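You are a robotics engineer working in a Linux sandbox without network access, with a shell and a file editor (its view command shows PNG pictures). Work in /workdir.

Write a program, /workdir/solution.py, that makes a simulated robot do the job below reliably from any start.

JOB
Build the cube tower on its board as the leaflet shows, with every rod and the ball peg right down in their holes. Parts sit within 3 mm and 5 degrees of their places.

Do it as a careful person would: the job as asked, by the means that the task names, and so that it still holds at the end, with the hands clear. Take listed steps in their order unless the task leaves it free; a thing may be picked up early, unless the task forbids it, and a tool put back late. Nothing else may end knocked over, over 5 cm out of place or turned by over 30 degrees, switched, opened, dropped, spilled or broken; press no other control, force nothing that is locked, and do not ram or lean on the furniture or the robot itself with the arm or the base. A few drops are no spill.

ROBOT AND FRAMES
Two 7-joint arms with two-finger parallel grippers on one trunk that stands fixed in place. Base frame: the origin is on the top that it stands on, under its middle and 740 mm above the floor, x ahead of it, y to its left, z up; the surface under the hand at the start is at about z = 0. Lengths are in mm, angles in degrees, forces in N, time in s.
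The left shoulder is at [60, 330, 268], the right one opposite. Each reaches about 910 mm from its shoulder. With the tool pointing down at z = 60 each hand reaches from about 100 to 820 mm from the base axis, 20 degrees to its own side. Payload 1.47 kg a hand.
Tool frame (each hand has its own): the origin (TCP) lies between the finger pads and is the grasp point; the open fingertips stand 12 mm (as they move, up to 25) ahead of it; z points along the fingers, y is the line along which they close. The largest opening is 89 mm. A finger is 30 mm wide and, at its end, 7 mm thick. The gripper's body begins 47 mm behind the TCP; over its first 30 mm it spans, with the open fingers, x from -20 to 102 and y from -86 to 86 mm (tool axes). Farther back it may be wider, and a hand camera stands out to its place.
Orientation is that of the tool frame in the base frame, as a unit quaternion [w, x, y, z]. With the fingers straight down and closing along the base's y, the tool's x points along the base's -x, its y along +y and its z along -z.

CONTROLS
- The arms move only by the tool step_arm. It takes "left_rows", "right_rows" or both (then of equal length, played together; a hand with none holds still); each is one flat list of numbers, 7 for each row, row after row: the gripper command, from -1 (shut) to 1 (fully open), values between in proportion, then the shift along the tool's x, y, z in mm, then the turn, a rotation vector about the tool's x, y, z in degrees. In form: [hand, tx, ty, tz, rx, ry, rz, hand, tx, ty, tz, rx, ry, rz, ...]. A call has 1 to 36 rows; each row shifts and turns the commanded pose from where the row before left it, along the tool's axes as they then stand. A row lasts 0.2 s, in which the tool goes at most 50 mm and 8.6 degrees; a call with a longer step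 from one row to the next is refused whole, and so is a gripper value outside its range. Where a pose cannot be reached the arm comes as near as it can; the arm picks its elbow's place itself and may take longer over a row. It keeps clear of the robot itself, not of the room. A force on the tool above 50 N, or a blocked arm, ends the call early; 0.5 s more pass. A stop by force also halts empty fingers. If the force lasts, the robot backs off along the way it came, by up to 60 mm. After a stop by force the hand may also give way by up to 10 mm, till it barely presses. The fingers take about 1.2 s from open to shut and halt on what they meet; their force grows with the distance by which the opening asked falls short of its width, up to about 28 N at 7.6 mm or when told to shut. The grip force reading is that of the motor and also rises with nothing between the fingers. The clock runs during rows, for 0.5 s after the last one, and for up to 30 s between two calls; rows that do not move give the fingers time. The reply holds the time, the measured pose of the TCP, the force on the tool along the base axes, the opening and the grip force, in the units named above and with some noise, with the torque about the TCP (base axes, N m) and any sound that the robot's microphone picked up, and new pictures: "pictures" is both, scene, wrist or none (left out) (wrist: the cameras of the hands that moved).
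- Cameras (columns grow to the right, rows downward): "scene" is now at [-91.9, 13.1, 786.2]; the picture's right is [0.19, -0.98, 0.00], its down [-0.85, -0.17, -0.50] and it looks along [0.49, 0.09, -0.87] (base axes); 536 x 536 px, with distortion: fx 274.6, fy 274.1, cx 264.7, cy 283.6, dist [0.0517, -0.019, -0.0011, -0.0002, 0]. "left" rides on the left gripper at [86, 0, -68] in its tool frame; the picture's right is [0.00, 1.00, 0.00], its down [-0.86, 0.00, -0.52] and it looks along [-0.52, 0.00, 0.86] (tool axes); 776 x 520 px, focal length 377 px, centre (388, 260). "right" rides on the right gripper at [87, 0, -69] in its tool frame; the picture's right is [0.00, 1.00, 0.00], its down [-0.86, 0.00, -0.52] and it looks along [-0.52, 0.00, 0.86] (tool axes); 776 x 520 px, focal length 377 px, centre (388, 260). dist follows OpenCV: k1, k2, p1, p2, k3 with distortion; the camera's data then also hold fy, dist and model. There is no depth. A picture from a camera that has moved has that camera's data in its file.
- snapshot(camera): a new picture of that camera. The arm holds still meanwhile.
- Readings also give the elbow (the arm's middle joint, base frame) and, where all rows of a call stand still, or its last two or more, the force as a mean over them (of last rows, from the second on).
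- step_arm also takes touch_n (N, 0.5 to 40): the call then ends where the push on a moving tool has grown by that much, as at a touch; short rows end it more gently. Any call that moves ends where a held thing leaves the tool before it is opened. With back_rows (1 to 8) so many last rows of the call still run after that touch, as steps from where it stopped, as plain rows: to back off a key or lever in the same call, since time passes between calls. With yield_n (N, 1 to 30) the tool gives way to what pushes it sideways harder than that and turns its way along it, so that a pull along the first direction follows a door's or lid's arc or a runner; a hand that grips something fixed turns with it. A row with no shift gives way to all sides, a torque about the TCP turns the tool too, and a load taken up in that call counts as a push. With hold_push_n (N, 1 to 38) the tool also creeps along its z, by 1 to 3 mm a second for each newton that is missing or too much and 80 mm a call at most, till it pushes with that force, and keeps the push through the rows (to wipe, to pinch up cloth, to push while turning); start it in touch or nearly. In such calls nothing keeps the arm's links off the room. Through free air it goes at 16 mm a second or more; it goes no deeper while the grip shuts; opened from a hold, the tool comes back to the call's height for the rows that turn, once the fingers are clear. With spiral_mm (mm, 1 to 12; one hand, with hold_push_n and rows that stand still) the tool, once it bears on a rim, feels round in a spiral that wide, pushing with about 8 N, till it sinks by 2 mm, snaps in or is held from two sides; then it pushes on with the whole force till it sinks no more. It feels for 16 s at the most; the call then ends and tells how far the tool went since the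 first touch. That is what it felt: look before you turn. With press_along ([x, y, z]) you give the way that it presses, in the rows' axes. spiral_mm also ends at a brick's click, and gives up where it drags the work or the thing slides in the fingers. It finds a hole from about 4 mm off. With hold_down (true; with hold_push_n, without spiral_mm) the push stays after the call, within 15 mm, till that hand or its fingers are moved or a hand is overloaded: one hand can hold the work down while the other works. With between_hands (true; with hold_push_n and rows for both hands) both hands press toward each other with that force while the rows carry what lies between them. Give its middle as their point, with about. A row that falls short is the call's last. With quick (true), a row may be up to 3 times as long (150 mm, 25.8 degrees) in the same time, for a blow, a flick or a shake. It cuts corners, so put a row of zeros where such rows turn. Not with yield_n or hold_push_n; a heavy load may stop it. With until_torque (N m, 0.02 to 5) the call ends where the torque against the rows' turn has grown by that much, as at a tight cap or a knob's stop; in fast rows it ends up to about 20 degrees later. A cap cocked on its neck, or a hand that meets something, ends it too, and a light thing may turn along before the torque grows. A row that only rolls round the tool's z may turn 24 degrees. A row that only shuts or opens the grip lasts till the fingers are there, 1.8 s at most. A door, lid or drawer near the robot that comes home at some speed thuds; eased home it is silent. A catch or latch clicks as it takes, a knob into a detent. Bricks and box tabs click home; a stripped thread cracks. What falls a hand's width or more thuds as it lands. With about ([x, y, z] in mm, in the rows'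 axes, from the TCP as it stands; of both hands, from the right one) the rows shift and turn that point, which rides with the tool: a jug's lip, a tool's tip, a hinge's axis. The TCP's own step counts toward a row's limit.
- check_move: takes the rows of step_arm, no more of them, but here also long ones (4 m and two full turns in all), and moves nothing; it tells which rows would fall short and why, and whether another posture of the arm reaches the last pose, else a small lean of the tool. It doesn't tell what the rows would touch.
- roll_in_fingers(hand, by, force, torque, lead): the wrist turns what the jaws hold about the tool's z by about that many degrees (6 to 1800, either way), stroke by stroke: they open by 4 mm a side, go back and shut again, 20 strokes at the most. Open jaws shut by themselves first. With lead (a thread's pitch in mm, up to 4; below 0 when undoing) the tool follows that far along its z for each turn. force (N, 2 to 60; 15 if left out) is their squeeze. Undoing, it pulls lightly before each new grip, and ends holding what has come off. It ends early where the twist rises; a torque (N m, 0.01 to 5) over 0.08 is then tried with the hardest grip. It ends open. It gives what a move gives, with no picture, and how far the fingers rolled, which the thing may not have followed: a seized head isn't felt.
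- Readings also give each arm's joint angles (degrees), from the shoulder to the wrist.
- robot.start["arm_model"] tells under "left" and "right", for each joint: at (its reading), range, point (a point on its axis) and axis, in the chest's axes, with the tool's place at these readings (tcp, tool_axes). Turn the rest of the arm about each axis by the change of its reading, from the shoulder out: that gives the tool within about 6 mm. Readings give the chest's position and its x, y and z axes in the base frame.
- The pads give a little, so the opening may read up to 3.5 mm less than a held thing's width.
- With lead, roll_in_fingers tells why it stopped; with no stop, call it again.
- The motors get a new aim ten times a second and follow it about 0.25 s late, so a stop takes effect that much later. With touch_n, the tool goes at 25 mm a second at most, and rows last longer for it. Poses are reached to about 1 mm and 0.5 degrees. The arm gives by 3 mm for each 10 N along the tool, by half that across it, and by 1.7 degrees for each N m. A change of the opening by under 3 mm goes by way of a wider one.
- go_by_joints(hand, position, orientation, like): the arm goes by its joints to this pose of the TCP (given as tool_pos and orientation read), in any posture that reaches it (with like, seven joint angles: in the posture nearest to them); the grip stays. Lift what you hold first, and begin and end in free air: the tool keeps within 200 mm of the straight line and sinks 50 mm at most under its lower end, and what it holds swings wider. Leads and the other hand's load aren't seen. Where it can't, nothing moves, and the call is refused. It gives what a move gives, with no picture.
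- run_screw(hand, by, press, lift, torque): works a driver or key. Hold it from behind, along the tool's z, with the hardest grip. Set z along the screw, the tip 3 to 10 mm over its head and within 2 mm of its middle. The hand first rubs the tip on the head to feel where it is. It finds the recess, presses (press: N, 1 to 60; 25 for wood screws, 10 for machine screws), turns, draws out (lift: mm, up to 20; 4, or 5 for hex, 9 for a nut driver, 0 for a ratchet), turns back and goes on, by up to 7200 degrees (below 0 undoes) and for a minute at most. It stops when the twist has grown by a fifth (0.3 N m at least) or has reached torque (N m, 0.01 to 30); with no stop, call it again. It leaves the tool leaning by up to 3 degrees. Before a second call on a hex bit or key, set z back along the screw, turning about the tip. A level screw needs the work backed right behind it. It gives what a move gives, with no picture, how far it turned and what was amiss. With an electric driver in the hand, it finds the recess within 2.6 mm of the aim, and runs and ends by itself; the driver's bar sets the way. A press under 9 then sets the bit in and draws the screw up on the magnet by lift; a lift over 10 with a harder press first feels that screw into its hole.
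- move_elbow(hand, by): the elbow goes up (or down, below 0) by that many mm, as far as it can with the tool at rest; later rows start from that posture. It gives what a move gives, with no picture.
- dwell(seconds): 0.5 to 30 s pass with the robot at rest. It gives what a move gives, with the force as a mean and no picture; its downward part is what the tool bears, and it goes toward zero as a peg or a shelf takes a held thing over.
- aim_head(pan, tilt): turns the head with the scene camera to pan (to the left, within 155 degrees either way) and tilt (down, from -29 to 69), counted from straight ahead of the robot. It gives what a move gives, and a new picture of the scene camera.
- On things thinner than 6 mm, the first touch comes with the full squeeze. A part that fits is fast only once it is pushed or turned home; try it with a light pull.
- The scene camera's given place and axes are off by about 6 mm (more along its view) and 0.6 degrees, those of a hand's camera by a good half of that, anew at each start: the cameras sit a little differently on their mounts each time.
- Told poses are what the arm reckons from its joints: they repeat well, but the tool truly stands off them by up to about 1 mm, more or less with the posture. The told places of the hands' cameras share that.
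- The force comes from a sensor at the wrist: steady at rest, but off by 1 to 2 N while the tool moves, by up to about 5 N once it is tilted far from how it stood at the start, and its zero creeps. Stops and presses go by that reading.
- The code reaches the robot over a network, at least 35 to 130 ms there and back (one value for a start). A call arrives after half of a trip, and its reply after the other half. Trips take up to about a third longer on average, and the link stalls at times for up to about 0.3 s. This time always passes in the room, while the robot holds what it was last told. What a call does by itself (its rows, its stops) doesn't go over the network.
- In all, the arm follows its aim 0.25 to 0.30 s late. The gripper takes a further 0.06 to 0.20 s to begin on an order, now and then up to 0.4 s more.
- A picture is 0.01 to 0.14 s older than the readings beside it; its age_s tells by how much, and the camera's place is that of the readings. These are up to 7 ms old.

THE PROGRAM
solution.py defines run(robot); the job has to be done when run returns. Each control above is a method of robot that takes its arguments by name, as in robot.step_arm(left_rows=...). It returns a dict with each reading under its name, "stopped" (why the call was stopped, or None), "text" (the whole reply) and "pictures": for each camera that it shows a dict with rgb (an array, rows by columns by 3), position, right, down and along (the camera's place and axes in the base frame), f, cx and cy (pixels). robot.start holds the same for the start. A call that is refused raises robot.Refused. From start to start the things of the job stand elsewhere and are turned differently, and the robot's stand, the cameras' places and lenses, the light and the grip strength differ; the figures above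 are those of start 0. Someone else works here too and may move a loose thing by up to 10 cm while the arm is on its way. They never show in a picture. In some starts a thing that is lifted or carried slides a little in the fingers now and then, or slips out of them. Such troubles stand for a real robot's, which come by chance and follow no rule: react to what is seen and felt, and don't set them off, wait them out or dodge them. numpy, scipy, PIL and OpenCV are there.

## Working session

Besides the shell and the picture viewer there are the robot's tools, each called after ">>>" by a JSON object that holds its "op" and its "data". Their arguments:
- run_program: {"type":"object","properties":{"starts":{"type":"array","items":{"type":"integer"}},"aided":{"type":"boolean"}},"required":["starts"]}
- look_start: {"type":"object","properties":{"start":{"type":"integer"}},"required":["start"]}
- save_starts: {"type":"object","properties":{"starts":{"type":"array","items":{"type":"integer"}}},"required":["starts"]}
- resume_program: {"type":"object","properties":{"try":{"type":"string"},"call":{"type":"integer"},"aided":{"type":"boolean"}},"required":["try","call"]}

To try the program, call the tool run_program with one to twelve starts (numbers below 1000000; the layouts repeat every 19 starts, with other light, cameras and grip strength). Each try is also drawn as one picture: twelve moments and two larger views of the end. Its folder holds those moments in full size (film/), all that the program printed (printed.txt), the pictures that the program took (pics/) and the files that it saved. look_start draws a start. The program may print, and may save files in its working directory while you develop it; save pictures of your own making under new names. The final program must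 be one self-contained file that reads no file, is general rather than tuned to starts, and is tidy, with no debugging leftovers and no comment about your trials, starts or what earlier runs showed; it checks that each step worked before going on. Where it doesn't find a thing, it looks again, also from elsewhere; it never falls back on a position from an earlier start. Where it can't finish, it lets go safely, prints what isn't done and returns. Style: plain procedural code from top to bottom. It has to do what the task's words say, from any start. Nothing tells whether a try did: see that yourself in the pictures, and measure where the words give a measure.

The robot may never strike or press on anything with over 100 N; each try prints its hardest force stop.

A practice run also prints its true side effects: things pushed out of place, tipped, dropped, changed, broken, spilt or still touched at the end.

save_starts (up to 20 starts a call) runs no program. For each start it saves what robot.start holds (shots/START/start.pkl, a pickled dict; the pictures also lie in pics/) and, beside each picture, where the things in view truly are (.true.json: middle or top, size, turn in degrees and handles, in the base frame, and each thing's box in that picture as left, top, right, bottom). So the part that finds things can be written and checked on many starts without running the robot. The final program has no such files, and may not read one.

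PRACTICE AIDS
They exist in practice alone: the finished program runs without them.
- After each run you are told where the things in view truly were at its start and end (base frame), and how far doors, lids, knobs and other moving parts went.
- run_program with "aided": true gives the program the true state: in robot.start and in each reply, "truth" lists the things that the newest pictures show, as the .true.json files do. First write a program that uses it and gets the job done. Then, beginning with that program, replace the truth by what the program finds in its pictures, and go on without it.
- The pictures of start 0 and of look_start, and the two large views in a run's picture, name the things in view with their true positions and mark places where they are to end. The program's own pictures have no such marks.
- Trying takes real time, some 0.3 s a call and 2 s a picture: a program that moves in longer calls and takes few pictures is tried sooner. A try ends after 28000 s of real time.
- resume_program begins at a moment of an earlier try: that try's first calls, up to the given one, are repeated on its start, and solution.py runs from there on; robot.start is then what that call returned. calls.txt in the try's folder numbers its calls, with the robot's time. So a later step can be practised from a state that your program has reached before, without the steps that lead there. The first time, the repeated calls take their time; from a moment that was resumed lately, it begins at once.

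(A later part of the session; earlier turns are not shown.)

```bash
cd /workdir; cat src/10_base.py src/20_room.py src/30_arm.py
```

```text
"""Builds the cube tower of the leaflet on its board, with two arms and their hand cameras.

Lengths are in mm, angles in degrees, forces in N. A pose is a 4 x 4 matrix in the base frame.
"""
from itertools import product
from types import SimpleNamespace

import cv2
import numpy as np
from scipy.optimize import least_squares
from scipy.spatial.transform import Rotation

# ---------------------------------------------------------------- the kit and the leaflet

HANDS = ("left", "right")
OTHER = {"left": "right", "right": "left"}
SIDE = {"left": 1, "right": -1}
UP = np.array([0.0, 0.0, 1.0])
CORNERS = np.array(list(product((-1, 1), repeat=3)))
CONTRAST = np.array([[0.33, 0.33, 0.33], [1.5, -1.5, 0], [0, 1.5, -1.5]]).T  # light and two hues

BOARD_HALF = np.array([90.0, 90.0, 10.0])
BOARD_HOLES = np.array([(x, y, 10.0) for x in (-50, 0, 50) for y in (-50, 0, 50)])
RACK_HALF = np.array([66.0, 40.0, 10.0])
RACK_HOLES = np.array([(x, y, 10.0) for x in (-44, 0, 44) for y in (-22, 22)])
CUBES = {"cube": [0.0], "brown": [-50.0, 50.0], "red": [-50.0, 0.0, 50.0]}  # along a part's x
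CUBE_HALF, ROD_HALF, ROD_RADIUS, BALL_RADIUS, PEG_REACH = 14.0, 24.0, 5.0, 12.0, 30.0
HOLE_DEPTH, RACK_DEPTH, HOLE_RADIUS, CHAMFER = 11.0, 12.0, 5.2, 1.2
LEAFLET_WIDTH, LEAFLET_HEIGHT, LEAFLET_SLOPE = 420.0, 300.0, 60.0
LEAFLET_COLUMNS, LEAFLET_ROWS = np.linspace(-202, 202, 5), np.linspace(6, 270, 4)  # its grid

# The leaflet's steps: the part, its places (x, y) on the board, the height of its middle (of
# the peg: its ball's) above the table, and the direction of a link.
STEPS = [
    ("rod", [(50, 50), (50, -50), (-50, 50), (-50, -50)], 33.0, 0),
    ("brown", [(50, 0), (-50, 0)], 60.0, 90),
    ("rod", [(50, 50), (50, -50), (-50, 50), (-50, -50)], 87.0, 0),
    ("red", [(0, 50), (0, -50)], 114.0, 0),
    ("rod", [(0, 50), (0, -50)], 141.0, 0),
    ("red", [(0, 0)], 168.0, 90),
    ("rod", [(0, 0)], 195.0, 0),
    ("cube", [(0, 0)], 222.0, 0),
    ("peg", [(0, 0)], 255.0, 0),
]
HOVER = 58.0  # how high over a grasp the hand stops to look
KIT = {"rack": 2, "red": 3, "brown": 2, "cube": 1, "peg": 1, "rod": 11}
WIDTH = {"red": 28.0, "brown": 10.0, "cube": 28.0, "peg": 24.0, "rod": 10.0}  # where it is gripped
NAMES = {"rod": "rod", "brown": "brown link", "red": "red link", "cube": "cube", "peg": "ball peg"}


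class Trouble(Exception):
    """A step that did not work and may be tried again."""


# ---------------------------------------------------------------- geometry

def pose(position=(0, 0, 0), turn=(0, 0, 0)):
    """The pose at this position, turned by this rotation vector."""
    T = np.eye(4)
    T[:3, :3] = Rotation.from_rotvec(np.array(turn, float), degrees=True).as_matrix()
    T[:3, 3] = position
    return T


def inverse(T):
    return np.linalg.inv(T)


def apply(T, points):
    return np.asarray(points, float) @ T[:3, :3].T + T[:3, 3]


def shifted(T, by):
    return pose(by) @ T


def placed(T, position):
    return shifted(T, np.asarray(position) - T[:3, 3])


def turn_between(A, B):
    """The rotation vector, in the base axes, that turns pose A to pose B."""
    turn = B[..., :3, :3] @ np.swapaxes(A[..., :3, :3], -1, -2)
    return Rotation.from_matrix(turn).as_rotvec(degrees=True)


def between(A, B, share):
    """The pose this share of the straight way from A to B."""
    return placed(pose(turn=turn_between(A, B) * share) @ A, A[:3, 3] + (B - A)[:3, 3] * share)


def distance(A, B):
    return np.linalg.norm(A[:3, 3] - B[:3, 3])


def apart(A, B):
    """How unlike two poses are; a degree counts as much as a millimetre."""
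    return max(distance(A, B), np.linalg.norm(turn_between(A, B)))


def heading(vector):
    return np.degrees(np.arctan2(vector[1], vector[0]))


def unit(vectors):
    return vectors / np.maximum(np.linalg.norm(vectors, axis=-1, keepdims=True), 1e-9)


def angle_between(a, b):
    return np.degrees(np.arccos(np.clip(unit(a) @ unit(b), -1, 1)))


def turn_onto(a, b):
    """The rotation vector that turns direction a to direction b the shortest way."""
    return unit(np.cross(a, b)) * angle_between(a, b)


def pointing_down(position, yaw, lean=0.0):
    """A tool pose with the camera's side toward yaw; a lean above 0 lowers the camera."""
    return pose(position, (0, 0, yaw)) @ pose(turn=(180, 0, 0)) @ pose(turn=(0, -lean, 0))


def tilt(tool):
    """How far a tool is from pointing down."""
    return angle_between(tool[:3, 2], -UP)


def facing(tool):
    """The yaw of a tool, once it is swung the shortest way to point down."""
    swung = pose(turn=turn_onto(tool[:3, 2], -UP)) @ tool
    return heading(swung[:3, 0])


def upward(tool):
    """The way off a part that is as nearly upward as the gap between the fingers allows."""
    return unit(UP - tool[2, 1] * tool[:3, 1] - 0.1 * abs(tool[2, 1]) * tool[:3, 2])


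def ring(count):
    angles = np.linspace(0, 2 * np.pi, count, endpoint=False)
    return np.stack([np.cos(angles), np.sin(angles), 0 * angles], 1)


# ---------------------------------------------------------------- shapes, for keeping clear

SHEET = pose((0, 0, 3), (LEAFLET_SLOPE, 0, 0))  # from the middle of the leaflet's front edge


def thing(kind, T, rack=None, **more):
    """A thing at pose T; a rod may stand in a rack, and a part may have fallen and rest askew."""
    return SimpleNamespace(kind=kind, T=T, rack=rack, fallen=False, askew=False, **more)


def block(T, half, rounding=0.0, margin=2.0):
    """An obstacle: a box grown by rounding, which the robot stays off by margin."""
    return T, np.array(half, float), rounding, margin


def blocks_of(item):
    kind, T = item.kind, item.T
    if kind in CUBES:
        bar = block(T, (CUBES[kind][-1], 0, 0), ROD_RADIUS)
        return [block(T @ pose((x, 0, 0)), [CUBE_HALF] * 3) for x in CUBES[kind]] + [bar]
    if kind == "rod":
        return [block(T, (1.5, 1.5, ROD_HALF - 3.5), 3.5)]
    if kind == "peg":
        return [block(T, (0, 0, 0), BALL_RADIUS), block(T @ pose((0, 0, -15)), (0, 0, 10), 5)]
    if kind == "leaflet":
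        sheet = T @ SHEET @ pose((0, LEAFLET_HEIGHT / 2, -10))
        return [block(sheet, (LEAFLET_WIDTH / 2, LEAFLET_HEIGHT / 2, 10), margin=6),
                block(T @ pose((0, 135, 0)), (LEAFLET_WIDTH / 2, 65, 100), margin=6),
                block(T @ pose((0, 690, 0)), (2000, 500, 2000), margin=0)]
    return [block(T, BOARD_HALF if kind == "board" else RACK_HALF, margin=0.5)]


def all_blocks(items):
    return [one for item in items for one in blocks_of(item)]


def holes_of(item):
    """Where the upper holes of the board, a rack, a link or the cube are."""
    if item.kind in CUBES:
        return apply(item.T, [(x, 0, np.sign(item.T[2, 2]) * CUBE_HALF) for x in CUBES[item.kind]])
    return apply(item.T, BOARD_HOLES if item.kind == "board" else RACK_HOLES)


def balls_of(kind):
    """Spheres (x, y, z, radius) that hold a part, in its own frame."""
    if kind in CUBES:
        corners = [(x + a, b, c, 10) for x in CUBES[kind] for a, b, c in product((-7, 7), repeat=3)]
        bar = [(x, 0, 0, 7) for x in np.arange(CUBES[kind][0], CUBES[kind][-1], 12.5)]
        return np.array(corners + bar, float)
    if kind == "rod":
        return np.array([(0, 0, z, 6) for z in np.linspace(-20, 20, 6)], float)
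    return np.array([(0, 0, 0, 12), (0, 0, -17, 6), (0, 0, -26, 6)], float)


def fingertip(opening):
    """How far the fingertips stand ahead of the TCP."""
    return np.sqrt(55.0 ** 2 - (opening / 2 - 8.0) ** 2) - 30.0


def finger_balls(opening):
    """Spheres that hold the two fingers, in the tool frame."""
    tip, balls = fingertip(opening), []
    for back, out, radius, xs in ((3.5, 3.7, 3.5, (-11.5, -4, 4, 11.5)), (11, 4, 4, (-11, 0, 11)),
                                  (20, 4.5, 4.5, (-11, 0, 11)), (31, 6.5, 6.5, (-9, 0, 9)),
                                  (43, 8, 8, (-8, 8)), (55, 14, 13, (-6, 6)),
                                  (65, 27, 16, (-5, 5))):
        balls += [(x, s * (opening / 2 + out), tip - back, radius) for x in xs for s in (1, -1)]
    return np.array(balls)


def hand_balls(opening, load=None):
    """Spheres that hold the gripper, its camera and what it carries, in the tool frame."""
    body = [(0, y, -72, 27) for y in (-35, 0, 35)] + [(0, y, -108, 38) for y in (-18, 18)]
    camera = [(x, y, z, 17) for x, z in ((88, -62), (70, -68), (80, -90)) for y in (-11, 11)]
    balls = [finger_balls(opening), body, camera, [(52, 0, -112, 22), (0, 0, -150, 46)]]
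    if load is not None:
        own = balls_of(load.kind)
        balls.append(np.c_[apply(load.T, own[:, :3]), own[:, 3]])
    return np.vstack(balls)


# Spheres that hold an arm at zero angles: link, x, y (outward) and z from the shoulder, radius.
ARM_BALLS = np.array([
    (1, 0, 0, -210, 52), (1, 0, 0, -140, 50), (1, 0, 0, -70, 50), (1, 0, 0, 0, 54),
    (2, 0, -70, 0, 50), (2, 0, -72, 65, 48), (2, 0, -70, 125, 48), (2, 0, 0, 170, 52),
    (3, 15, 0, 230, 50), (3, 52, 0, 293, 54),
    (4, 52, 72, 293, 50), (4, 10, 72, 335, 50), (4, -25, 65, 380, 48), (4, -25, 0, 410, 52),
    (5, -25, 0, 480, 48), (5, -25, 40, 560, 42), (5, -25, 60, 635, 42),
    (6, -25, 0, 635, 45), (6, -101, 0, 635, 50), (6, -101, 0, 690, 47)], float)


def gaps(centres, radii, blocks):
    """For each set of spheres (N, K, 3), the least gap beyond the margin to each block."""
    least = np.empty((len(centres), len(blocks)))
    for k, (T, half, rounding, margin) in enumerate(blocks):
        out = np.abs((centres - T[:3, 3]) @ T[:3, :3]) - half
        spans = np.linalg.norm(np.maximum(out, 0), axis=-1) + np.minimum(out.max(-1), 0)
        least[:, k] = (spans - radii).min(1) - rounding - margin
    return least


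def obstacles(job, hand, without=None, other_arm=True, tight=False):
    """The wall, the table, the robot's mast and other arm, and all known things."""
    blocks = [block(pose((0, job.wall + 500, 0)), (3000, 500, 3000), margin=10),
              block(pose((0, 0, -500)), (3000, 3000, 500), margin=0.3),
              block(pose(), (0, 0, 60), 58, margin=6), block(pose(), (0, 0, 900), 40, margin=6),
              block(pose((35, 0, 230)), (35, 25, 30), margin=6)]
    blocks += [block(arm.foot, (45, 45, 0), 20, margin=4) for arm in job.arm.values()]
    other = OTHER[hand]
    centres, radii, links = robot_balls(job.arm[other], joints(job, other)[None], 89.0)
    blocks += [block(pose(centre), (0, 0, 0), radius, margin=28)
               for centre, radius, link in zip(centres[0], radii, links)
               if radius > 15 and (other_arm or link == 1)]
    for item in job.things + job.built:
        if item is not without:
            blocks += [(*one[:3], 0.0) if tight else one for one in blocks_of(item)]
    return blocks + job.unseen


def hand_gaps(poses, opening, blocks, load=None):
    """For each tool pose, the least gap between the hand and each block."""
    balls = hand_balls(opening, load)
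    centres = balls[:, :3] @ np.swapaxes(poses[:, :3, :3], 1, 2) + poses[:, None, :3, 3]
    return gaps(centres, balls[:, 3], blocks)


# ---------------------------------------------------------------- the arm's joints

def new_arm(start, hand):
    """An arm's joint axes, tool pose and spheres at zero angles, and its running state."""
    model = start["arm_model"][hand]
    chest = np.array(start["chest position"], float)
    tool = pose(chest + model["tcp"])
    tool[:3, :3] = Rotation.from_matrix(np.transpose(model["tool_axes"])).as_matrix()
    arm = SimpleNamespace(axes=unit(np.array(model["axis"], float)), tool=tool,
                          points=chest + model["point"], limits=np.array(model["range"], float))
    links = link_poses(arm, -np.array([model["at"]], float))[0]
    arm.axes = np.array([links[k, :3, :3] @ arm.axes[k] for k in range(7)])
    arm.points = np.array([apply(links[k], arm.points[k]) for k in range(7)])
    arm.tool = links[7] @ tool
    arm.shoulder, arm.foot = arm.points[0], pose(arm.points[0] * (1, 1, 0))
    arm.balls = arm.shoulder + ARM_BALLS[:, 1:4] * (1, SIDE[hand], 1)
    arm.aim = read_pose(start, hand)
    arm.opening, arm.load, arm.avoided = 89.0, None, []
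    arm.mount = inverse(arm.aim) @ told_camera(start["pictures"][hand])
    arm.camera_fix = np.eye(4)
    return arm


def link_poses(arm, q):
    """How each of the eight links is displaced at these joint angles (N, 7)."""
    links = np.tile(np.eye(4), (len(q), 8, 1, 1))
    for k in range(7):
        step = np.tile(np.eye(4), (len(q), 1, 1))
        turns = Rotation.from_rotvec(np.outer(q[:, k], arm.axes[k]), degrees=True)
        step[:, :3, :3] = turns.as_matrix()
        step[:, :3, 3] = arm.points[k] - step[:, :3, :3] @ arm.points[k]
        links[:, k + 1] = links[:, k] @ step
    return links


def forward(arm, q):
    """Tool poses and Jacobians (per radian; a radian of turn counts as 150 mm)."""
    links = link_poses(arm, q)
    tools = links[:, 7] @ arm.tool
    axes = np.einsum("nkij,kj->nki", links[:, :7, :3, :3], arm.axes)
    points = np.einsum("nkij,kj->nki", links[:, :7, :3, :3], arm.points) + links[:, :7, :3, 3]
    sweep = np.cross(axes, tools[:, None, :3, 3] - points)
    return tools, np.swapaxes(np.concatenate([sweep, 150 * axes], 2), 1, 2)


def follow(arm, q, goal, free=1.0):
    """Where the joints go, by least motion, as the tool moves to goal; and whether it arrives."""
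    q = np.array(q, float)
    for _ in range(60):
        tools, J = forward(arm, q)
        miss = np.c_[goal[:3, 3] - tools[:, :3, 3], 150 * np.radians(turn_between(tools, goal))]
        arrived = np.linalg.norm(miss, axis=1) < 0.1
        if arrived.all():
            break
        J = J * free
        Jt = np.swapaxes(J, 1, 2)
        step = np.degrees(Jt @ np.linalg.solve(J @ Jt + 4 * np.eye(6), miss[..., None]))[..., 0]
        q += step * np.minimum(1, 10 / (np.abs(step).max(1, keepdims=True) + 1e-9))
    return q, arrived


def postures(arm, goal):
    """Joint angles that reach goal: elbow up, and swung by steps to either side."""
    wrist = apply(goal, (0, 0, -245))
    q = np.array([[heading(wrist - arm.shoulder) * arm.axes[0, 2], -10, 0, 130, 0, 60, 0]])
    upright = forward(arm, q)[0][0]
    q[0, 6] = turn_between(upright, pointing_down((0, 0, 0), facing(goal)))[2]
    q[0, 6] *= -arm.axes[6, 2]
    q, arrived = follow(arm, q, goal, free=np.array([1, 1, 0.05, 1, 1, 1, 1]))
    if not arrived[0]:
        return np.empty((0, 7))
    found = [q]
    q = np.repeat(q, 2, 0)
    way = np.linalg.svd(forward(arm, q)[1])[2][0, -1] * np.array([[1], [-1]])
    for _ in range(6):
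        q, arrived = follow(arm, q + 24 * way, goal)
        found.append(q[arrived])
        slack = np.linalg.svd(forward(arm, q)[1])[2][:, -1]
        way = slack * np.sign((slack * way).sum(1, keepdims=True))
    found = np.vstack(found)
    found[:, ::2] = (found[:, ::2] + 180) % 360 - 180
    return found


def robot_balls(arm, q, opening, load=None):
    """Centres (N, K, 3), radii and link numbers of the spheres of an arm and its hand."""
    hand = hand_balls(opening, load)
    points = np.vstack([arm.balls, apply(arm.tool, hand[:, :3])])
    number = np.r_[ARM_BALLS[:, 0], np.full(len(hand), 7)].astype(int)
    links = link_poses(arm, q)[:, number]
    centres = np.einsum("nkij,kj->nki", links[..., :3, :3], points) + links[..., :3, 3]
    return centres, np.r_[ARM_BALLS[:, 4], hand[:, 3]], number


def arm_gaps(arm, q, opening, blocks):
    """For each posture, the least gap of the arm's links to the room, and of the hand to them."""
    centres, radii, number = robot_balls(arm, q, opening)
    moving, inner, outer = (number > 1) & (number < 7), number < 3, number > 4
    room = gaps(centres[:, moving], radii[moving], blocks).min(1)
    spans = np.linalg.norm(centres[:, inner, None] - centres[:, None, outer], axis=-1)
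    return np.minimum(room, (spans - radii[inner, None] - radii[outer]).min((1, 2)) - 8)


def joint_room(arm, q):
    """How far each posture is from a joint's end, or from a straight wrist or elbow."""
    ends = np.minimum(q - arm.limits[:, 0], arm.limits[:, 1] - q).min(1)
    return np.minimum.reduce([ends - 2, np.abs(q[:, 5]) - 8, q[:, 3] - 35])


def line(start, goal, spacing=20.0):
    """Poses along the straight way from start to goal, both included."""
    length = max(distance(start, goal), 3 * np.linalg.norm(turn_between(start, goal)))
    return [between(start, goal, s) for s in np.linspace(0, 1, int(length / spacing) + 2)]


def trace(arm, q, poses, opening, blocks):
    """Postures q carried along poses: where they end, and how much room they had on the way."""
    steps, arrived = [], np.ones(len(q), bool)
    for T in poses:
        q, there = follow(arm, q, T)
        steps.append(q)
        arrived &= there
    steps = np.vstack(steps)
    room = np.minimum(arm_gaps(arm, steps, opening, blocks), 2 * joint_room(arm, steps))
    return q, np.where(arrived, room.reshape(len(poses), -1).min(0), -1e3)


def best_posture(job, hand, poses, opening, blocks):
    """The roomiest joint angles at the first pose from which the arm can follow the others."""
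    arm = job.arm[hand]
    q = postures(arm, poses[0])
    q = q[joint_room(arm, q) > 0]
    if not len(q):
        return None, np.inf
    room = trace(arm, q, poses, opening, blocks)[1]
    cost = np.maximum(0, 30 - room) + 0.05 * (np.abs(q[:, 2]) + np.abs(q[:, 4]))
    for avoided in arm.avoided:
        cost += 30 * (np.abs(q - avoided).max(1) < 25)
    cost[room <= 0] = np.inf
    k = cost.argmin()
    return (q[k], cost[k]) if np.isfinite(cost[k]) else (None, np.inf)


def swing_room(arm, start, end, blocks):
    """The least gap on the way by the joints between two postures."""
    share = np.linspace(0, 1, int(np.abs(end - start).max() / 2.5) + 3)[:, None]
    q = start + (end - start) * share
    tools = forward(arm, q)[0]
    places = tools[:, :3, 3]
    bulge = np.linalg.norm(places - places[0] - share * (places[-1] - places[0]), axis=1).max()
    sag = min(places[0, 2], places[-1, 2]) - places[:, 2].min()
    hand = hand_gaps(tools, arm.opening, blocks, arm.load)
    spare = (hand - np.minimum(hand[[0, -1]].min(0) - 1, 12)).min()
    return min(spare, arm_gaps(arm, q, arm.opening, blocks).min(), 170 - bulge, 40 - sag)


def way_up(arm, start, posture, height, blocks):
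    """The pose and posture at the top of a free way up to this height, slanting if need be."""
    rise = max(0, height - start[2, 3])
    near = hand_gaps(start[None], arm.opening, blocks, arm.load)[0]
    room_now = trace(arm, posture[None], [start], arm.opening, blocks)[1][0]
    for slant in np.vstack([0 * UP, 0.5 * ring(8)])[:9 if rise > 30 else 1]:
        poses = line(start, shifted(start, rise * (UP + slant)))
        room = hand_gaps(np.array(poses), arm.opening, blocks, arm.load)
        if (room >= np.minimum(near - 1, 0)).all() and room[-1, 1:].min() >= 8:
            top, arm_room = trace(arm, posture[None], poses, arm.opening, blocks)
            if arm_room[0] >= min(0, room_now - 2):
                return SimpleNamespace(T=poses[-1], posture=top[0], room=min(0, arm_room[0]))
    return None


def plan_way(job, hand, goal, posture):
    """A way to goal: up as far as needed, across by the joints, and down; or None."""
    arm, blocks = job.arm[hand], obstacles(job, hand)
    random, tops, ends = np.random.default_rng(0), [], []
    for height in max(arm.aim[2, 3], goal[2, 3]) + np.array([-400, -60, 0, 25, 55, 90, 140, 200]):
        top = way_up(arm, arm.aim, joints(job, hand), height, blocks)
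        end = way_up(arm, goal, posture, height, blocks)
        if top and end and swing_room(arm, top.posture, end.posture, blocks) >= top.room - 2:
            return top.T, [end.posture]
        tops += [top] * bool(top)
        ends += [end] * bool(end)
    for spread, _ in product((8, 16, 30) if tops and ends else (), range(80)):
        top, end = (found[-1 - random.integers(min(len(found), 4))] for found in (tops, ends))
        via = (top.posture + end.posture) / 2 + random.normal(0, spread, 7)
        if (joint_room(arm, via[None])[0] > 0
                and swing_room(arm, top.posture, via, blocks) >= top.room - 2
                and swing_room(arm, via, end.posture, blocks) >= -2):
            return top.T, [via, end.posture]
    return None
```

```bash
cd /workdir; tail -n +118 runs/018_start144/lines.txt; cat src/40_move.py src/50_view.py src/52_edges.py
```

```text
      -0.5
   load [-0.  -0.4  0.2] [ 0.3 -0.  -0. ] 0.93 5
   sits [ 0.3 -1.2 -0.3] 0.3
   built [-0.   0.2  1.1] [0.1 0.7 0. ] 0.84 1.0
red right 12 [  77.1 -180.4   14. ] 424.0 38
   load [-0.5  0.1  0.2] [-0.4 -0.  -0. ] 0.87 5
   load [-0.1  0.4  0.6] [ 0.2 -0.1  0.5] 0.82 5
   seat [1.4 0.1] 0.97 0.98
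   seat [0.9 0.9] 0.85 1.0
      0.7
   load [-0.1 -0.3 -0.6] [-0.   0.1 -0.4] 0.85 5
   sits [0.9 0.9 0. ] 0.3
   built [ 1.4  0.  -0.2] [-0.2 -0.2 -0.3] 0.9 1.0
rod left 12 [270.9 179.2  32. ] 453.1 8
   load [ 0.  -0.3  0.6] [ 0.2 -0.4  0. ] 0.83 5
   load [ 0.2 -0.3 -0.2] [ 0.1 -0.6  0. ] 0.9 5
   seat [ 0.6 -0.1] 0.77 0.93
      0.1
   load [ 0.  -0.3  0.3] [ 0.3  0.2 -0. ] 0.87 5
   sits [ 1.4 -1.6  0.4] 0.3
   built [ 0.3 -0.3 -0.3] [-1.   0.1  0. ] 0.92 1.0
cube left 0 [377.  296.1  14. ] 478.7 3
   load [10.4 -0.1 -6.9] [ 0.2 -6.9 -0. ] 0.5 17
Trying again: the cube has to be gripped another way
  fallen cube [434.7 119.4  14. ] 0 False 0.87
cube left 0 [434.7 119.4  14. ] 512.6 1
   load [ 0.1 -0.2 -0.5] [ 0.  -1.2 -0. ] 0.85 5
   load [0.6 0.  0.3] [-0.3 -0.6 -0. ] 1.0 5
   seat [ 0.3 -0.1] 0.83 1.0
      -0.8
   load [-0.3 -0.1 -0. ] [0.2 0.3 0.1] 1.0 5
   sits [ 0.6 -1.2 -0.8] 0.4
   built [ 0.4  0.7 -1.3] [0.4 0.2 0.2] 1.0 1.0
peg right 0 [ 321.3 -315.6   38. ] 546.3 7
   load [-0.3 -0.2  0.2] [10.7 -0.4 -1. ] 1.0 21
   load [-0.2 -0.3 -0.1] [ 0.2 -0.2  0.3] 1.0 21
   seat [0.9 0.3] 0.73 0.96
      -0.9
   load [-0.1 -0.1  0.3] [-0.8 -0.2  0.1] 1.0 21
   sits [ 0.5  0.1 -0.6] 0.1
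   built [ 0.8  0.1 -1.1] [ 0.  0. -0.] 1.0 1.0
   cube 0.7 0.93
The tower is built.
# ---------------------------------------------------------------- moving

def read_pose(reading, hand):
    w, x, y, z = reading[hand + "_orientation"]
    turn = Rotation.from_quat([x, y, z, w]).as_rotvec(degrees=True)
    return pose(reading[hand + "_tool_pos"], turn)


def tool_pose(job, hand):
    return read_pose(job.reading, hand)


def joints(job, hand):
    return np.array(job.reading[hand + "_joint angles"], float)


def opening_now(job, hand):
    return job.reading[hand + "_opening"]


def after_move(job, hand, start, goal):
    """Keeps track of the commanded pose. True if a touch ended the move; other stops raise."""
    arm, reached = job.arm[hand], tool_pose(job, hand)
    stop = job.reading["stopped"] or ""
    if arm.load is not None and opening_now(job, hand) < arm.load.width - 5:
        stop = "the %s slipped out of the fingers" % NAMES[arm.load.kind]
        arm.load, job.lost_at = None, reached[:3, 3]
    if "as much as was asked" in stop:
        way = goal[:3, 3] - start[:3, 3]
        arm.aim = between(start, goal, (reached[:3, 3] - start[:3, 3]) @ way / (way @ way))
        return True
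    if stop or any("out of reach" in key for key in job.reading):
        arm.aim = reached
        raise Trouble(stop or "the %s arm fell short" % hand)
    arm.aim = goal
    return False


def command(job, control, **arguments):
    """Calls one of the robot's controls and keeps its reply; a refusal is a trouble."""
    try:
        job.reading = control(**arguments)
    except job.robot.Refused as refusal:
        raise Trouble(str(refusal))


def move_through(job, hand, poses, **options):
    """Moves through these poses, a row for each. True if a touch ended the move early."""
    arm = job.arm[hand]
    poses = [arm.aim] + poses + poses[-1:]
    for first in range(0, len(poses) - 1, 36):
        piece = poses[first:first + 37]
        rows = []
        for here, there in zip(piece, piece[1:]):
            step = inverse(here) @ there
            rows += [arm.opening / 44.5 - 1, *step[:3, 3], *turn_between(np.eye(4), step)]
        command(job, job.robot.step_arm, **{hand + "_rows": [float(v) for v in rows]}, **options)
        if after_move(job, hand, piece[0], piece[-1]):
            return True
    return False


def glide(job, hand, goal, pace=25.0, **options):
    """Moves straight to goal, by pace mm a row. True if a touch ended the move early."""
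    start = job.arm[hand].aim
    rows = max(distance(start, goal) / pace, np.linalg.norm(turn_between(start, goal)) / 7, 1)
    shares = np.linspace(0, 1, int(np.ceil(rows)) + 1)[1:]
    return move_through(job, hand, [between(start, goal, share) for share in shares], **options)


def set_grip(job, hand, opening):
    arm = job.arm[hand]
    if opening != arm.opening:
        arm.opening = opening
        glide(job, hand, arm.aim)


def swing(job, hand, posture):
    """Goes by the joints to this posture."""
    arm = job.arm[hand]
    goal = forward(arm, posture[None])[0][0]
    x, y, z, w = Rotation.from_matrix(goal[:3, :3]).as_quat()
    command(job, job.robot.go_by_joints, hand=hand, position=goal[:3, 3].tolist(),
            orientation=[float(v) for v in (w, x, y, z)], like=posture.tolist())
    after_move(job, hand, arm.aim, goal)


def travel(job, hand, goal, posture):
    """Takes the hand round all obstacles to goal, where it stands in this posture."""
    arm = job.arm[hand]
    way = plan_way(job, hand, goal, posture)
    if way is None:
        raise Trouble("no free way for the %s hand" % hand)
    top, stops = way
    if distance(arm.aim, top) > 1:
        glide(job, hand, top)
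    for stop in stops:
        swing(job, hand, stop)
    if distance(arm.aim, goal) > 0.5:
        glide(job, hand, goal)


def go_to_any(job, hand, goals):
    """Takes the hand to an early one of these poses where it has room. False if it gets to none."""
    arm, load, blocks = job.arm[hand], job.arm[hand].load, obstacles(job, hand)
    room = hand_gaps(np.array(goals), arm.opening, blocks, load).min(1)
    choices = []
    for rank in np.flatnonzero(room >= 10)[:12]:
        posture, cost = best_posture(job, hand, [goals[rank]], arm.opening, blocks)
        if posture is not None:
            choices.append((cost + 3 * rank, goals[rank], posture))
    for _, goal, posture in sorted(choices, key=lambda choice: choice[0])[:6]:
        try:
            travel(job, hand, goal, posture)
            return True
        except Trouble as trouble:
            print("Trying another way:", trouble)
            if arm.load is not load:
                raise
    return False


def park(job, hand):
    """Puts a hand high on its own side, out of the other's way."""
    side = SIDE[hand]
    y = side * 290 if job.board is None else min(job.board.T[1, 3] + side * 430, job.wall - 170)
    goals = [pointing_down((x, y - side * inward, 340), yaw)
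             for inward in (0, 50) for x in (350, 420) for yaw in (0, -side * 60)]
    if min(distance(job.arm[hand].aim, goal) for goal in goals) > 5:
        if not go_to_any(job, hand, goals):
            raise Trouble("the %s hand cannot get out of the way" % hand)


def take_turn(job, hand):
    """Clears the table for this hand."""
    if job.busy != hand:
        park(job, OTHER[hand])
        job.busy = hand


# ---------------------------------------------------------------- pictures

def told_camera(picture):
    T = pose(picture["position"])
    axes = np.transpose([picture["right"], picture["down"], picture["along"]])
    T[:3, :3] = Rotation.from_matrix(axes).as_matrix()
    return T


def table_colour(rgb):
    """The colour of the table, as the common tone of the light, nearly grey pixels."""
    logs = np.log(rgb[::4, ::4].reshape(-1, 3) + 6.0)
    grey = logs[(np.abs(logs[:, 0] - logs[:, 1]) < 0.25) & (logs[:, 1] - logs[:, 2] < 0.3)]
    grey = grey if len(grey) > 100 else logs
    return np.exp(np.median(grey[grey[:, 1] >= np.percentile(grey[:, 1], 40)], 0))


def new_view(picture, fix=np.eye(4), tool=None, opening=None):
    """A picture with its camera, its colours relative to the table's, and the fingers' cover."""
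    rgb = cv2.GaussianBlur(picture["rgb"].astype(np.float32), (0, 0), 0.6)
    view = SimpleNamespace(
        told=told_camera(picture), tool=tool,
        rgb=((rgb + 6) / table_colour(rgb)).astype(np.float32),
        focal=np.array([picture["f"], picture.get("fy", picture["f"])]),
        centre=np.array([picture["cx"], picture["cy"]]) - 0.5, lens=picture.get("dist"))
    view.T = view.told @ fix
    view.raw, view.opening = picture, opening  # dbg
    view.clear = np.ones(rgb.shape[:2], np.float32)
    if tool is not None:
        for fingers in finger_balls(opening).reshape(-1, 2, 4).transpose(1, 0, 2):
            levels = np.unique(fingers[:, 2])
            for low, high in zip(levels, levels[1:]):
                balls = fingers[(fingers[:, 2] >= low) & (fingers[:, 2] <= high)]
                corners = balls[:, None, :3] + balls[:, None, 3:] * CORNERS
                cover(view.clear, project(view, apply(tool, corners.reshape(-1, 3))), 0)
    return view


def cover(mask, pixels, value):
    """Paints the convex hull of these pixels."""
    hull = cv2.convexHull(np.clip(pixels, -4000, 4000).astype(np.float32))
    cv2.fillConvexPoly(mask, np.int32(hull * 8), value, shift=3)


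def project(view, points):
    local = (np.asarray(points, float) - view.T[:3, 3]) @ view.T[:3, :3]
    flat = local[..., :2] / np.maximum(local[..., 2:], 1.0)
    if view.lens is not None:
        k1, k2, p1, p2, k3 = view.lens
        x, y = flat[..., 0], flat[..., 1]
        r = np.minimum(x * x + y * y, 2.5)
        gain = 1 + r * (k1 + r * (k2 + r * k3))
        flat = np.stack([x * gain + 2 * p1 * x * y + p2 * (r + 2 * x * x),
                         y * gain + 2 * p2 * x * y + p1 * (r + 2 * y * y)], -1)
    return flat * view.focal + view.centre


def sample(image, pixels, outside=0.0):
    """The image's values at these pixels (any shape by 2)."""
    flat = np.asarray(pixels, np.float32).reshape(-1, 2)
    padded = np.zeros((len(flat) // 1024 + 1, 1024, 2), np.float32)
    padded.reshape(-1, 2)[:len(flat)] = np.clip(flat, -9999, 9999)
    values = cv2.remap(image, padded, None, cv2.INTER_LINEAR, borderValue=[outside] * 3)
    depth = image.shape[2:]
    return values.reshape(-1, *depth)[:len(flat)].reshape(pixels.shape[:-1] + depth)


def plane_grid(xs, ys, height):
    return np.stack(np.meshgrid(xs, ys, [height], indexing="ij"), -1)[:, :, 0]


def above(values, level, width):
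    """A soft test: 0 well below level, 1 well above."""
    return np.clip((values - level) / width + 0.5, 0, 1)


def looks(view, name):
    """How much each pixel looks like wood, red, brown, yellow, a hole or a line: from 0 to 1."""
    if not hasattr(view, "looks"):
        logs = np.log(cv2.GaussianBlur(view.rgb, (0, 0), 0.7))
        warm, golden, light = logs[..., 0] - logs[..., 1], logs[..., 1] - logs[..., 2], logs[..., 1]
        red = above(warm - 0.5 * golden, 0.33, 0.1) * above(warm, 1.3 * golden, 0.1)
        dark = above(-light, 0.75, 0.2)
        brown = dark * above(warm, 0.08, 0.06) * above(warm, golden - 0.05, 0.06)
        wood = above(golden, 0.14, 0.08) * above(golden, warm, 0.1) * above(0.75, golden, 0.1)
        groove = cv2.morphologyEx(view.rgb.mean(2), cv2.MORPH_BLACKHAT, np.ones((5, 5)))
        view.looks = {
            "wood": wood, "yellow": above(golden, 0.75, 0.15) * above(light, -1.3, 0.2),
            "red": red, "brown": brown * (1 - red), "hole": above(-light, 1.0, 0.5),
            "line": above(cv2.dilate(groove, np.ones((3, 3))), 0.06, 0.08)}
    return view.looks[{"cube": "brown", "peg": "yellow"}.get(name, name)]


def hand_view(job, hand):
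    """The newest picture of a hand's camera; takes one unless the last move brought it."""
    arm = job.arm[hand]
    reply = job.reading if hand in job.reading["pictures"] else job.robot.snapshot(camera=hand)
    return new_view(reply["pictures"][hand], arm.camera_fix, tool_pose(job, hand),
                    opening_now(job, hand))


def viewpoint(job, hand, point, reach, yaw, lean):
    """The tool pose that has point at this distance, in the free upper part of the picture."""
    T = pointing_down((0, 0, 0), yaw, lean)
    return shifted(T, np.asarray(point) - apply(T @ job.arm[hand].mount, (0, -0.2 * reach, reach)))


# ---------------------------------------------------------------- fitting shapes to edges

def tube_edges(start, end, radius, eye, spacing=3.0):
    """The two outlines of a round bar, as points and directions."""
    start, end = np.array(start, float), np.array(end, float)
    points = np.linspace(start, end, max(2, int(np.linalg.norm(end - start) / spacing) + 1))
    along = np.tile(unit(end - start), (len(points), 1))
    out = radius * unit(np.cross(along, eye - points))
    return [(points + out, along), (points - out, along)]


def round_edge(middle, axis, radius, count=16):
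    first = unit(np.cross(axis, (0.6, 0.7, 0.2)))
    out = ring(count)[:, :2] @ [first, np.cross(axis, first)]
    return [(middle + radius * out, np.cross(axis, out))]


def far_rim(end, eye):
    """The half that shows of the rim at the far end of a rod along z."""
    [(points, along)] = round_edge(end - CHAMFER * unit(end), UP, ROD_RADIUS - 0.3)
    shown = (points * (1, 1, 0)) @ (eye - end) > 0
    return [(points[shown], along[shown])]


def box_edges(middle, half, eye, rounding=1.0, spacing=4.0):
    """The edges of a box with rounded corners that face the eye."""
    edges, axes, half = [], np.eye(3), np.array(half, float)
    for k, a, b in product(range(3), (-1, 1), (-1, 1)):
        faces = a * axes[k - 1], b * axes[k - 2]
        corner = middle + (faces[0] + faces[1]) * (half - rounding)
        shown = [face @ (eye - corner) > rounding for face in faces]
        if any(shown):
            ends = corner + np.outer((-1, 1), axes[k]) * (half[k] - 3)
            sides = tube_edges(*ends, rounding, eye, spacing)
            points, along = max(sides, key=lambda side: (side[0][0] - ends[0]) @ sum(faces))
            if all(shown):
                points = np.linspace(*ends, len(points)) + 0.7 * rounding * sum(faces)
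            edges.append((points, along))
    return edges


def hole_edges(mouths, eye):
    """The rims of holes, whose mouths lie on faces toward +z or -z, where they face the eye."""
    edges = []
    for mouth in mouths:
        axis = UP * np.sign(mouth[2])
        if unit(eye - mouth) @ axis > 0.45:
            edges += round_edge(mouth - CHAMFER * axis, axis, HOLE_RADIUS)
    return edges


def outline(kind, eye):
    """The edges of a thing that face the eye, all in the thing's own frame."""
    if kind in CUBES:
        places = np.outer(CUBES[kind], (1, 0, 0))
        edges = hole_edges(copies(places, np.outer((-1, 1), UP * CUBE_HALF)), eye)
        for place in places:
            edges += box_edges(place, [CUBE_HALF] * 3, eye)
        for first, second in zip(places, places[1:]):
            edges += tube_edges(first + (17, 0, 0), second - (17, 0, 0), ROD_RADIUS, eye)
    elif kind == "rod":
        end, close = UP * np.sign(eye[2]) * ROD_HALF, np.linalg.norm(eye) < 190
        rim = ROD_RADIUS - (CHAMFER if close else CHAMFER / 2)  # from afar, the chamfer blurs
        edges = tube_edges(*np.outer((-1, 1), UP * (ROD_HALF - 2)), ROD_RADIUS, eye, 4 + 3 * close)
        edges += round_edge(end, UP, rim, 28) + far_rim(-end, eye)
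    elif kind == "peg":
        share = BALL_RADIUS / np.linalg.norm(eye)
        edges = round_edge(eye * share ** 2, unit(eye), BALL_RADIUS * np.sqrt(1 - share ** 2), 36)
        shaft = tube_edges(-13 * UP, UP * (2 - PEG_REACH), ROD_RADIUS, eye, 1.5)
        for points, along in shaft + far_rim(-UP * PEG_REACH, eye):
            beside = np.linalg.norm(np.cross(points, unit(eye - points)), axis=1) > BALL_RADIUS + 1
            edges.append((points[beside], along[beside]))
    elif kind == "board":
        edges = hole_edges(BOARD_HOLES, eye) + box_edges(np.zeros(3), BOARD_HALF, eye, spacing=12)
    else:
        edges = box_edges(np.zeros(3), RACK_HALF, eye)
    return [np.vstack(column) for column in zip(*edges)]


def hidden(points, eye, blocks, margin=0.8):
    """Which points lie behind one of these blocks."""
    behind = np.zeros(len(points), bool)
    for T, half, rounding, _ in blocks:
        start, way = (points - T[:3, 3]) @ T[:3, :3], (eye - points) @ T[:3, :3] + 1e-9
        size = np.maximum(half + rounding + margin, 0)
        cuts = np.array([(-size - start) / way, (size - start) / way])
        behind |= np.maximum(cuts.min(0).max(1), 0) < np.minimum(cuts.max(0).min(1), 1)
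    return behind


def seek_edges(view, item, reach, blocks=()):
    """For the visible outline of a thing, the strongest edge within reach (mm) across it."""
    eye = view.T[:3, 3]
    points, along = outline(item.kind, apply(inverse(item.T), eye))
    places = apply(item.T, points)
    own = blocks_of(item) if item.kind in CUBES else []
    free = ~(hidden(places, eye, own, -1.6) | hidden(places, eye, blocks))
    pixels = project(view, places)
    shown = free & (sample(view.clear, pixels) > 0.99)
    points, pixels = points[shown], pixels[shown]
    tangents = unit(project(view, apply(item.T, points + along[shown])) - pixels)
    normals = tangents[:, ::-1] * (1, -1)
    scale = view.focal[0] / max(distance(view.T, item.T), 60)
    width = max(reach * scale, 2.0)
    across = np.arange(-int(2 * width) - 3, int(2 * width) + 4) / 2
    grid = (pixels[:, None, None] + normals[:, None, None] * across[:, None, None]
            + tangents[:, None, None] * np.array([-1, 0, 1])[:, None])
    colours = sample(view.rgb, grid, outside=np.nan).mean(2) @ CONTRAST
    steps = np.nan_to_num(np.linalg.norm(colours[:, 4:] - colours[:, :-4], axis=2))
    steps *= sample(view.clear, grid[:, 2:-2, 1]) > 0.5
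    before, here, after = steps[:, :-2], steps[:, 1:-1], steps[:, 2:]
    worth = np.sqrt(here) * (here >= before) * (here > after) / (1 + (across[3:-3] / width) ** 2)
    best = np.arange(len(points)), worth.argmax(1)
    curve = np.minimum(before[best] - 2 * here[best] + after[best], -1e-6)
    offset = across[3:-3][best[1]] + np.clip((before[best] - after[best]) / curve / 4, -0.3, 0.3)
    found = (worth[best] > 0) & (here[best] > 0.035)
    return SimpleNamespace(
        view=view, points=points[found], normals=normals[found], scale=scale, shown=len(points),
        pixels=(pixels + normals * offset[:, None])[found], share=shown.sum() / max(free.sum(), 1))


def misses(edges, T):
    """How many pixels each found edge lies off the outline of the thing at T."""
    return ((project(edges.view, apply(T, edges.points)) - edges.pixels) * edges.normals).sum(1)


def forgiving(values, scale):
    """Residuals whose squares grow only slowly beyond scale."""
    return np.sign(values) * np.sqrt(np.log1p((values / scale) ** 2))


def refine(item, views, spread, reach=5.0, blocks=(), axes=np.eye(4)):
    """A thing moved onto its edges; spread (3 shifts, 3 turns, along axes) is how far off it is.

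    The result also tells the share of its outline that is in view, how many points of that fit
    (fitting), and what part of all those in view they are (support).
    """
    frame = placed(axes, item.T[:3, 3])
    start, spread, change = inverse(frame) @ item.T, np.array(spread, float), np.zeros(6)

    def moved(values):
        return frame @ pose(*np.reshape(values * spread, (2, 3))) @ start

    item = thing(item.kind, item.T)
    for width in (reach, reach / 2, reach / 3, 1.0, 0.8):
        found = [seek_edges(view, item, width, blocks) for view in views]

        def residuals(values):
            return np.concatenate([values] + [forgiving(misses(edges, moved(values)),
                                                        max(0.6, width * edges.scale / 3))
                                              for edges in found])

        change = least_squares(residuals, change, method="lm", xtol=1e-3, ftol=1e-3).x
        item.T = moved(change)
    item.fitting = sum((np.abs(misses(edges, item.T)) < max(0.8, 0.45 * edges.scale)).sum()
                       for edges in found)
    item.support = item.fitting / max(sum(edges.shown for edges in found), 12)
    item.share = max(edges.share for edges in found)
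    return item
```

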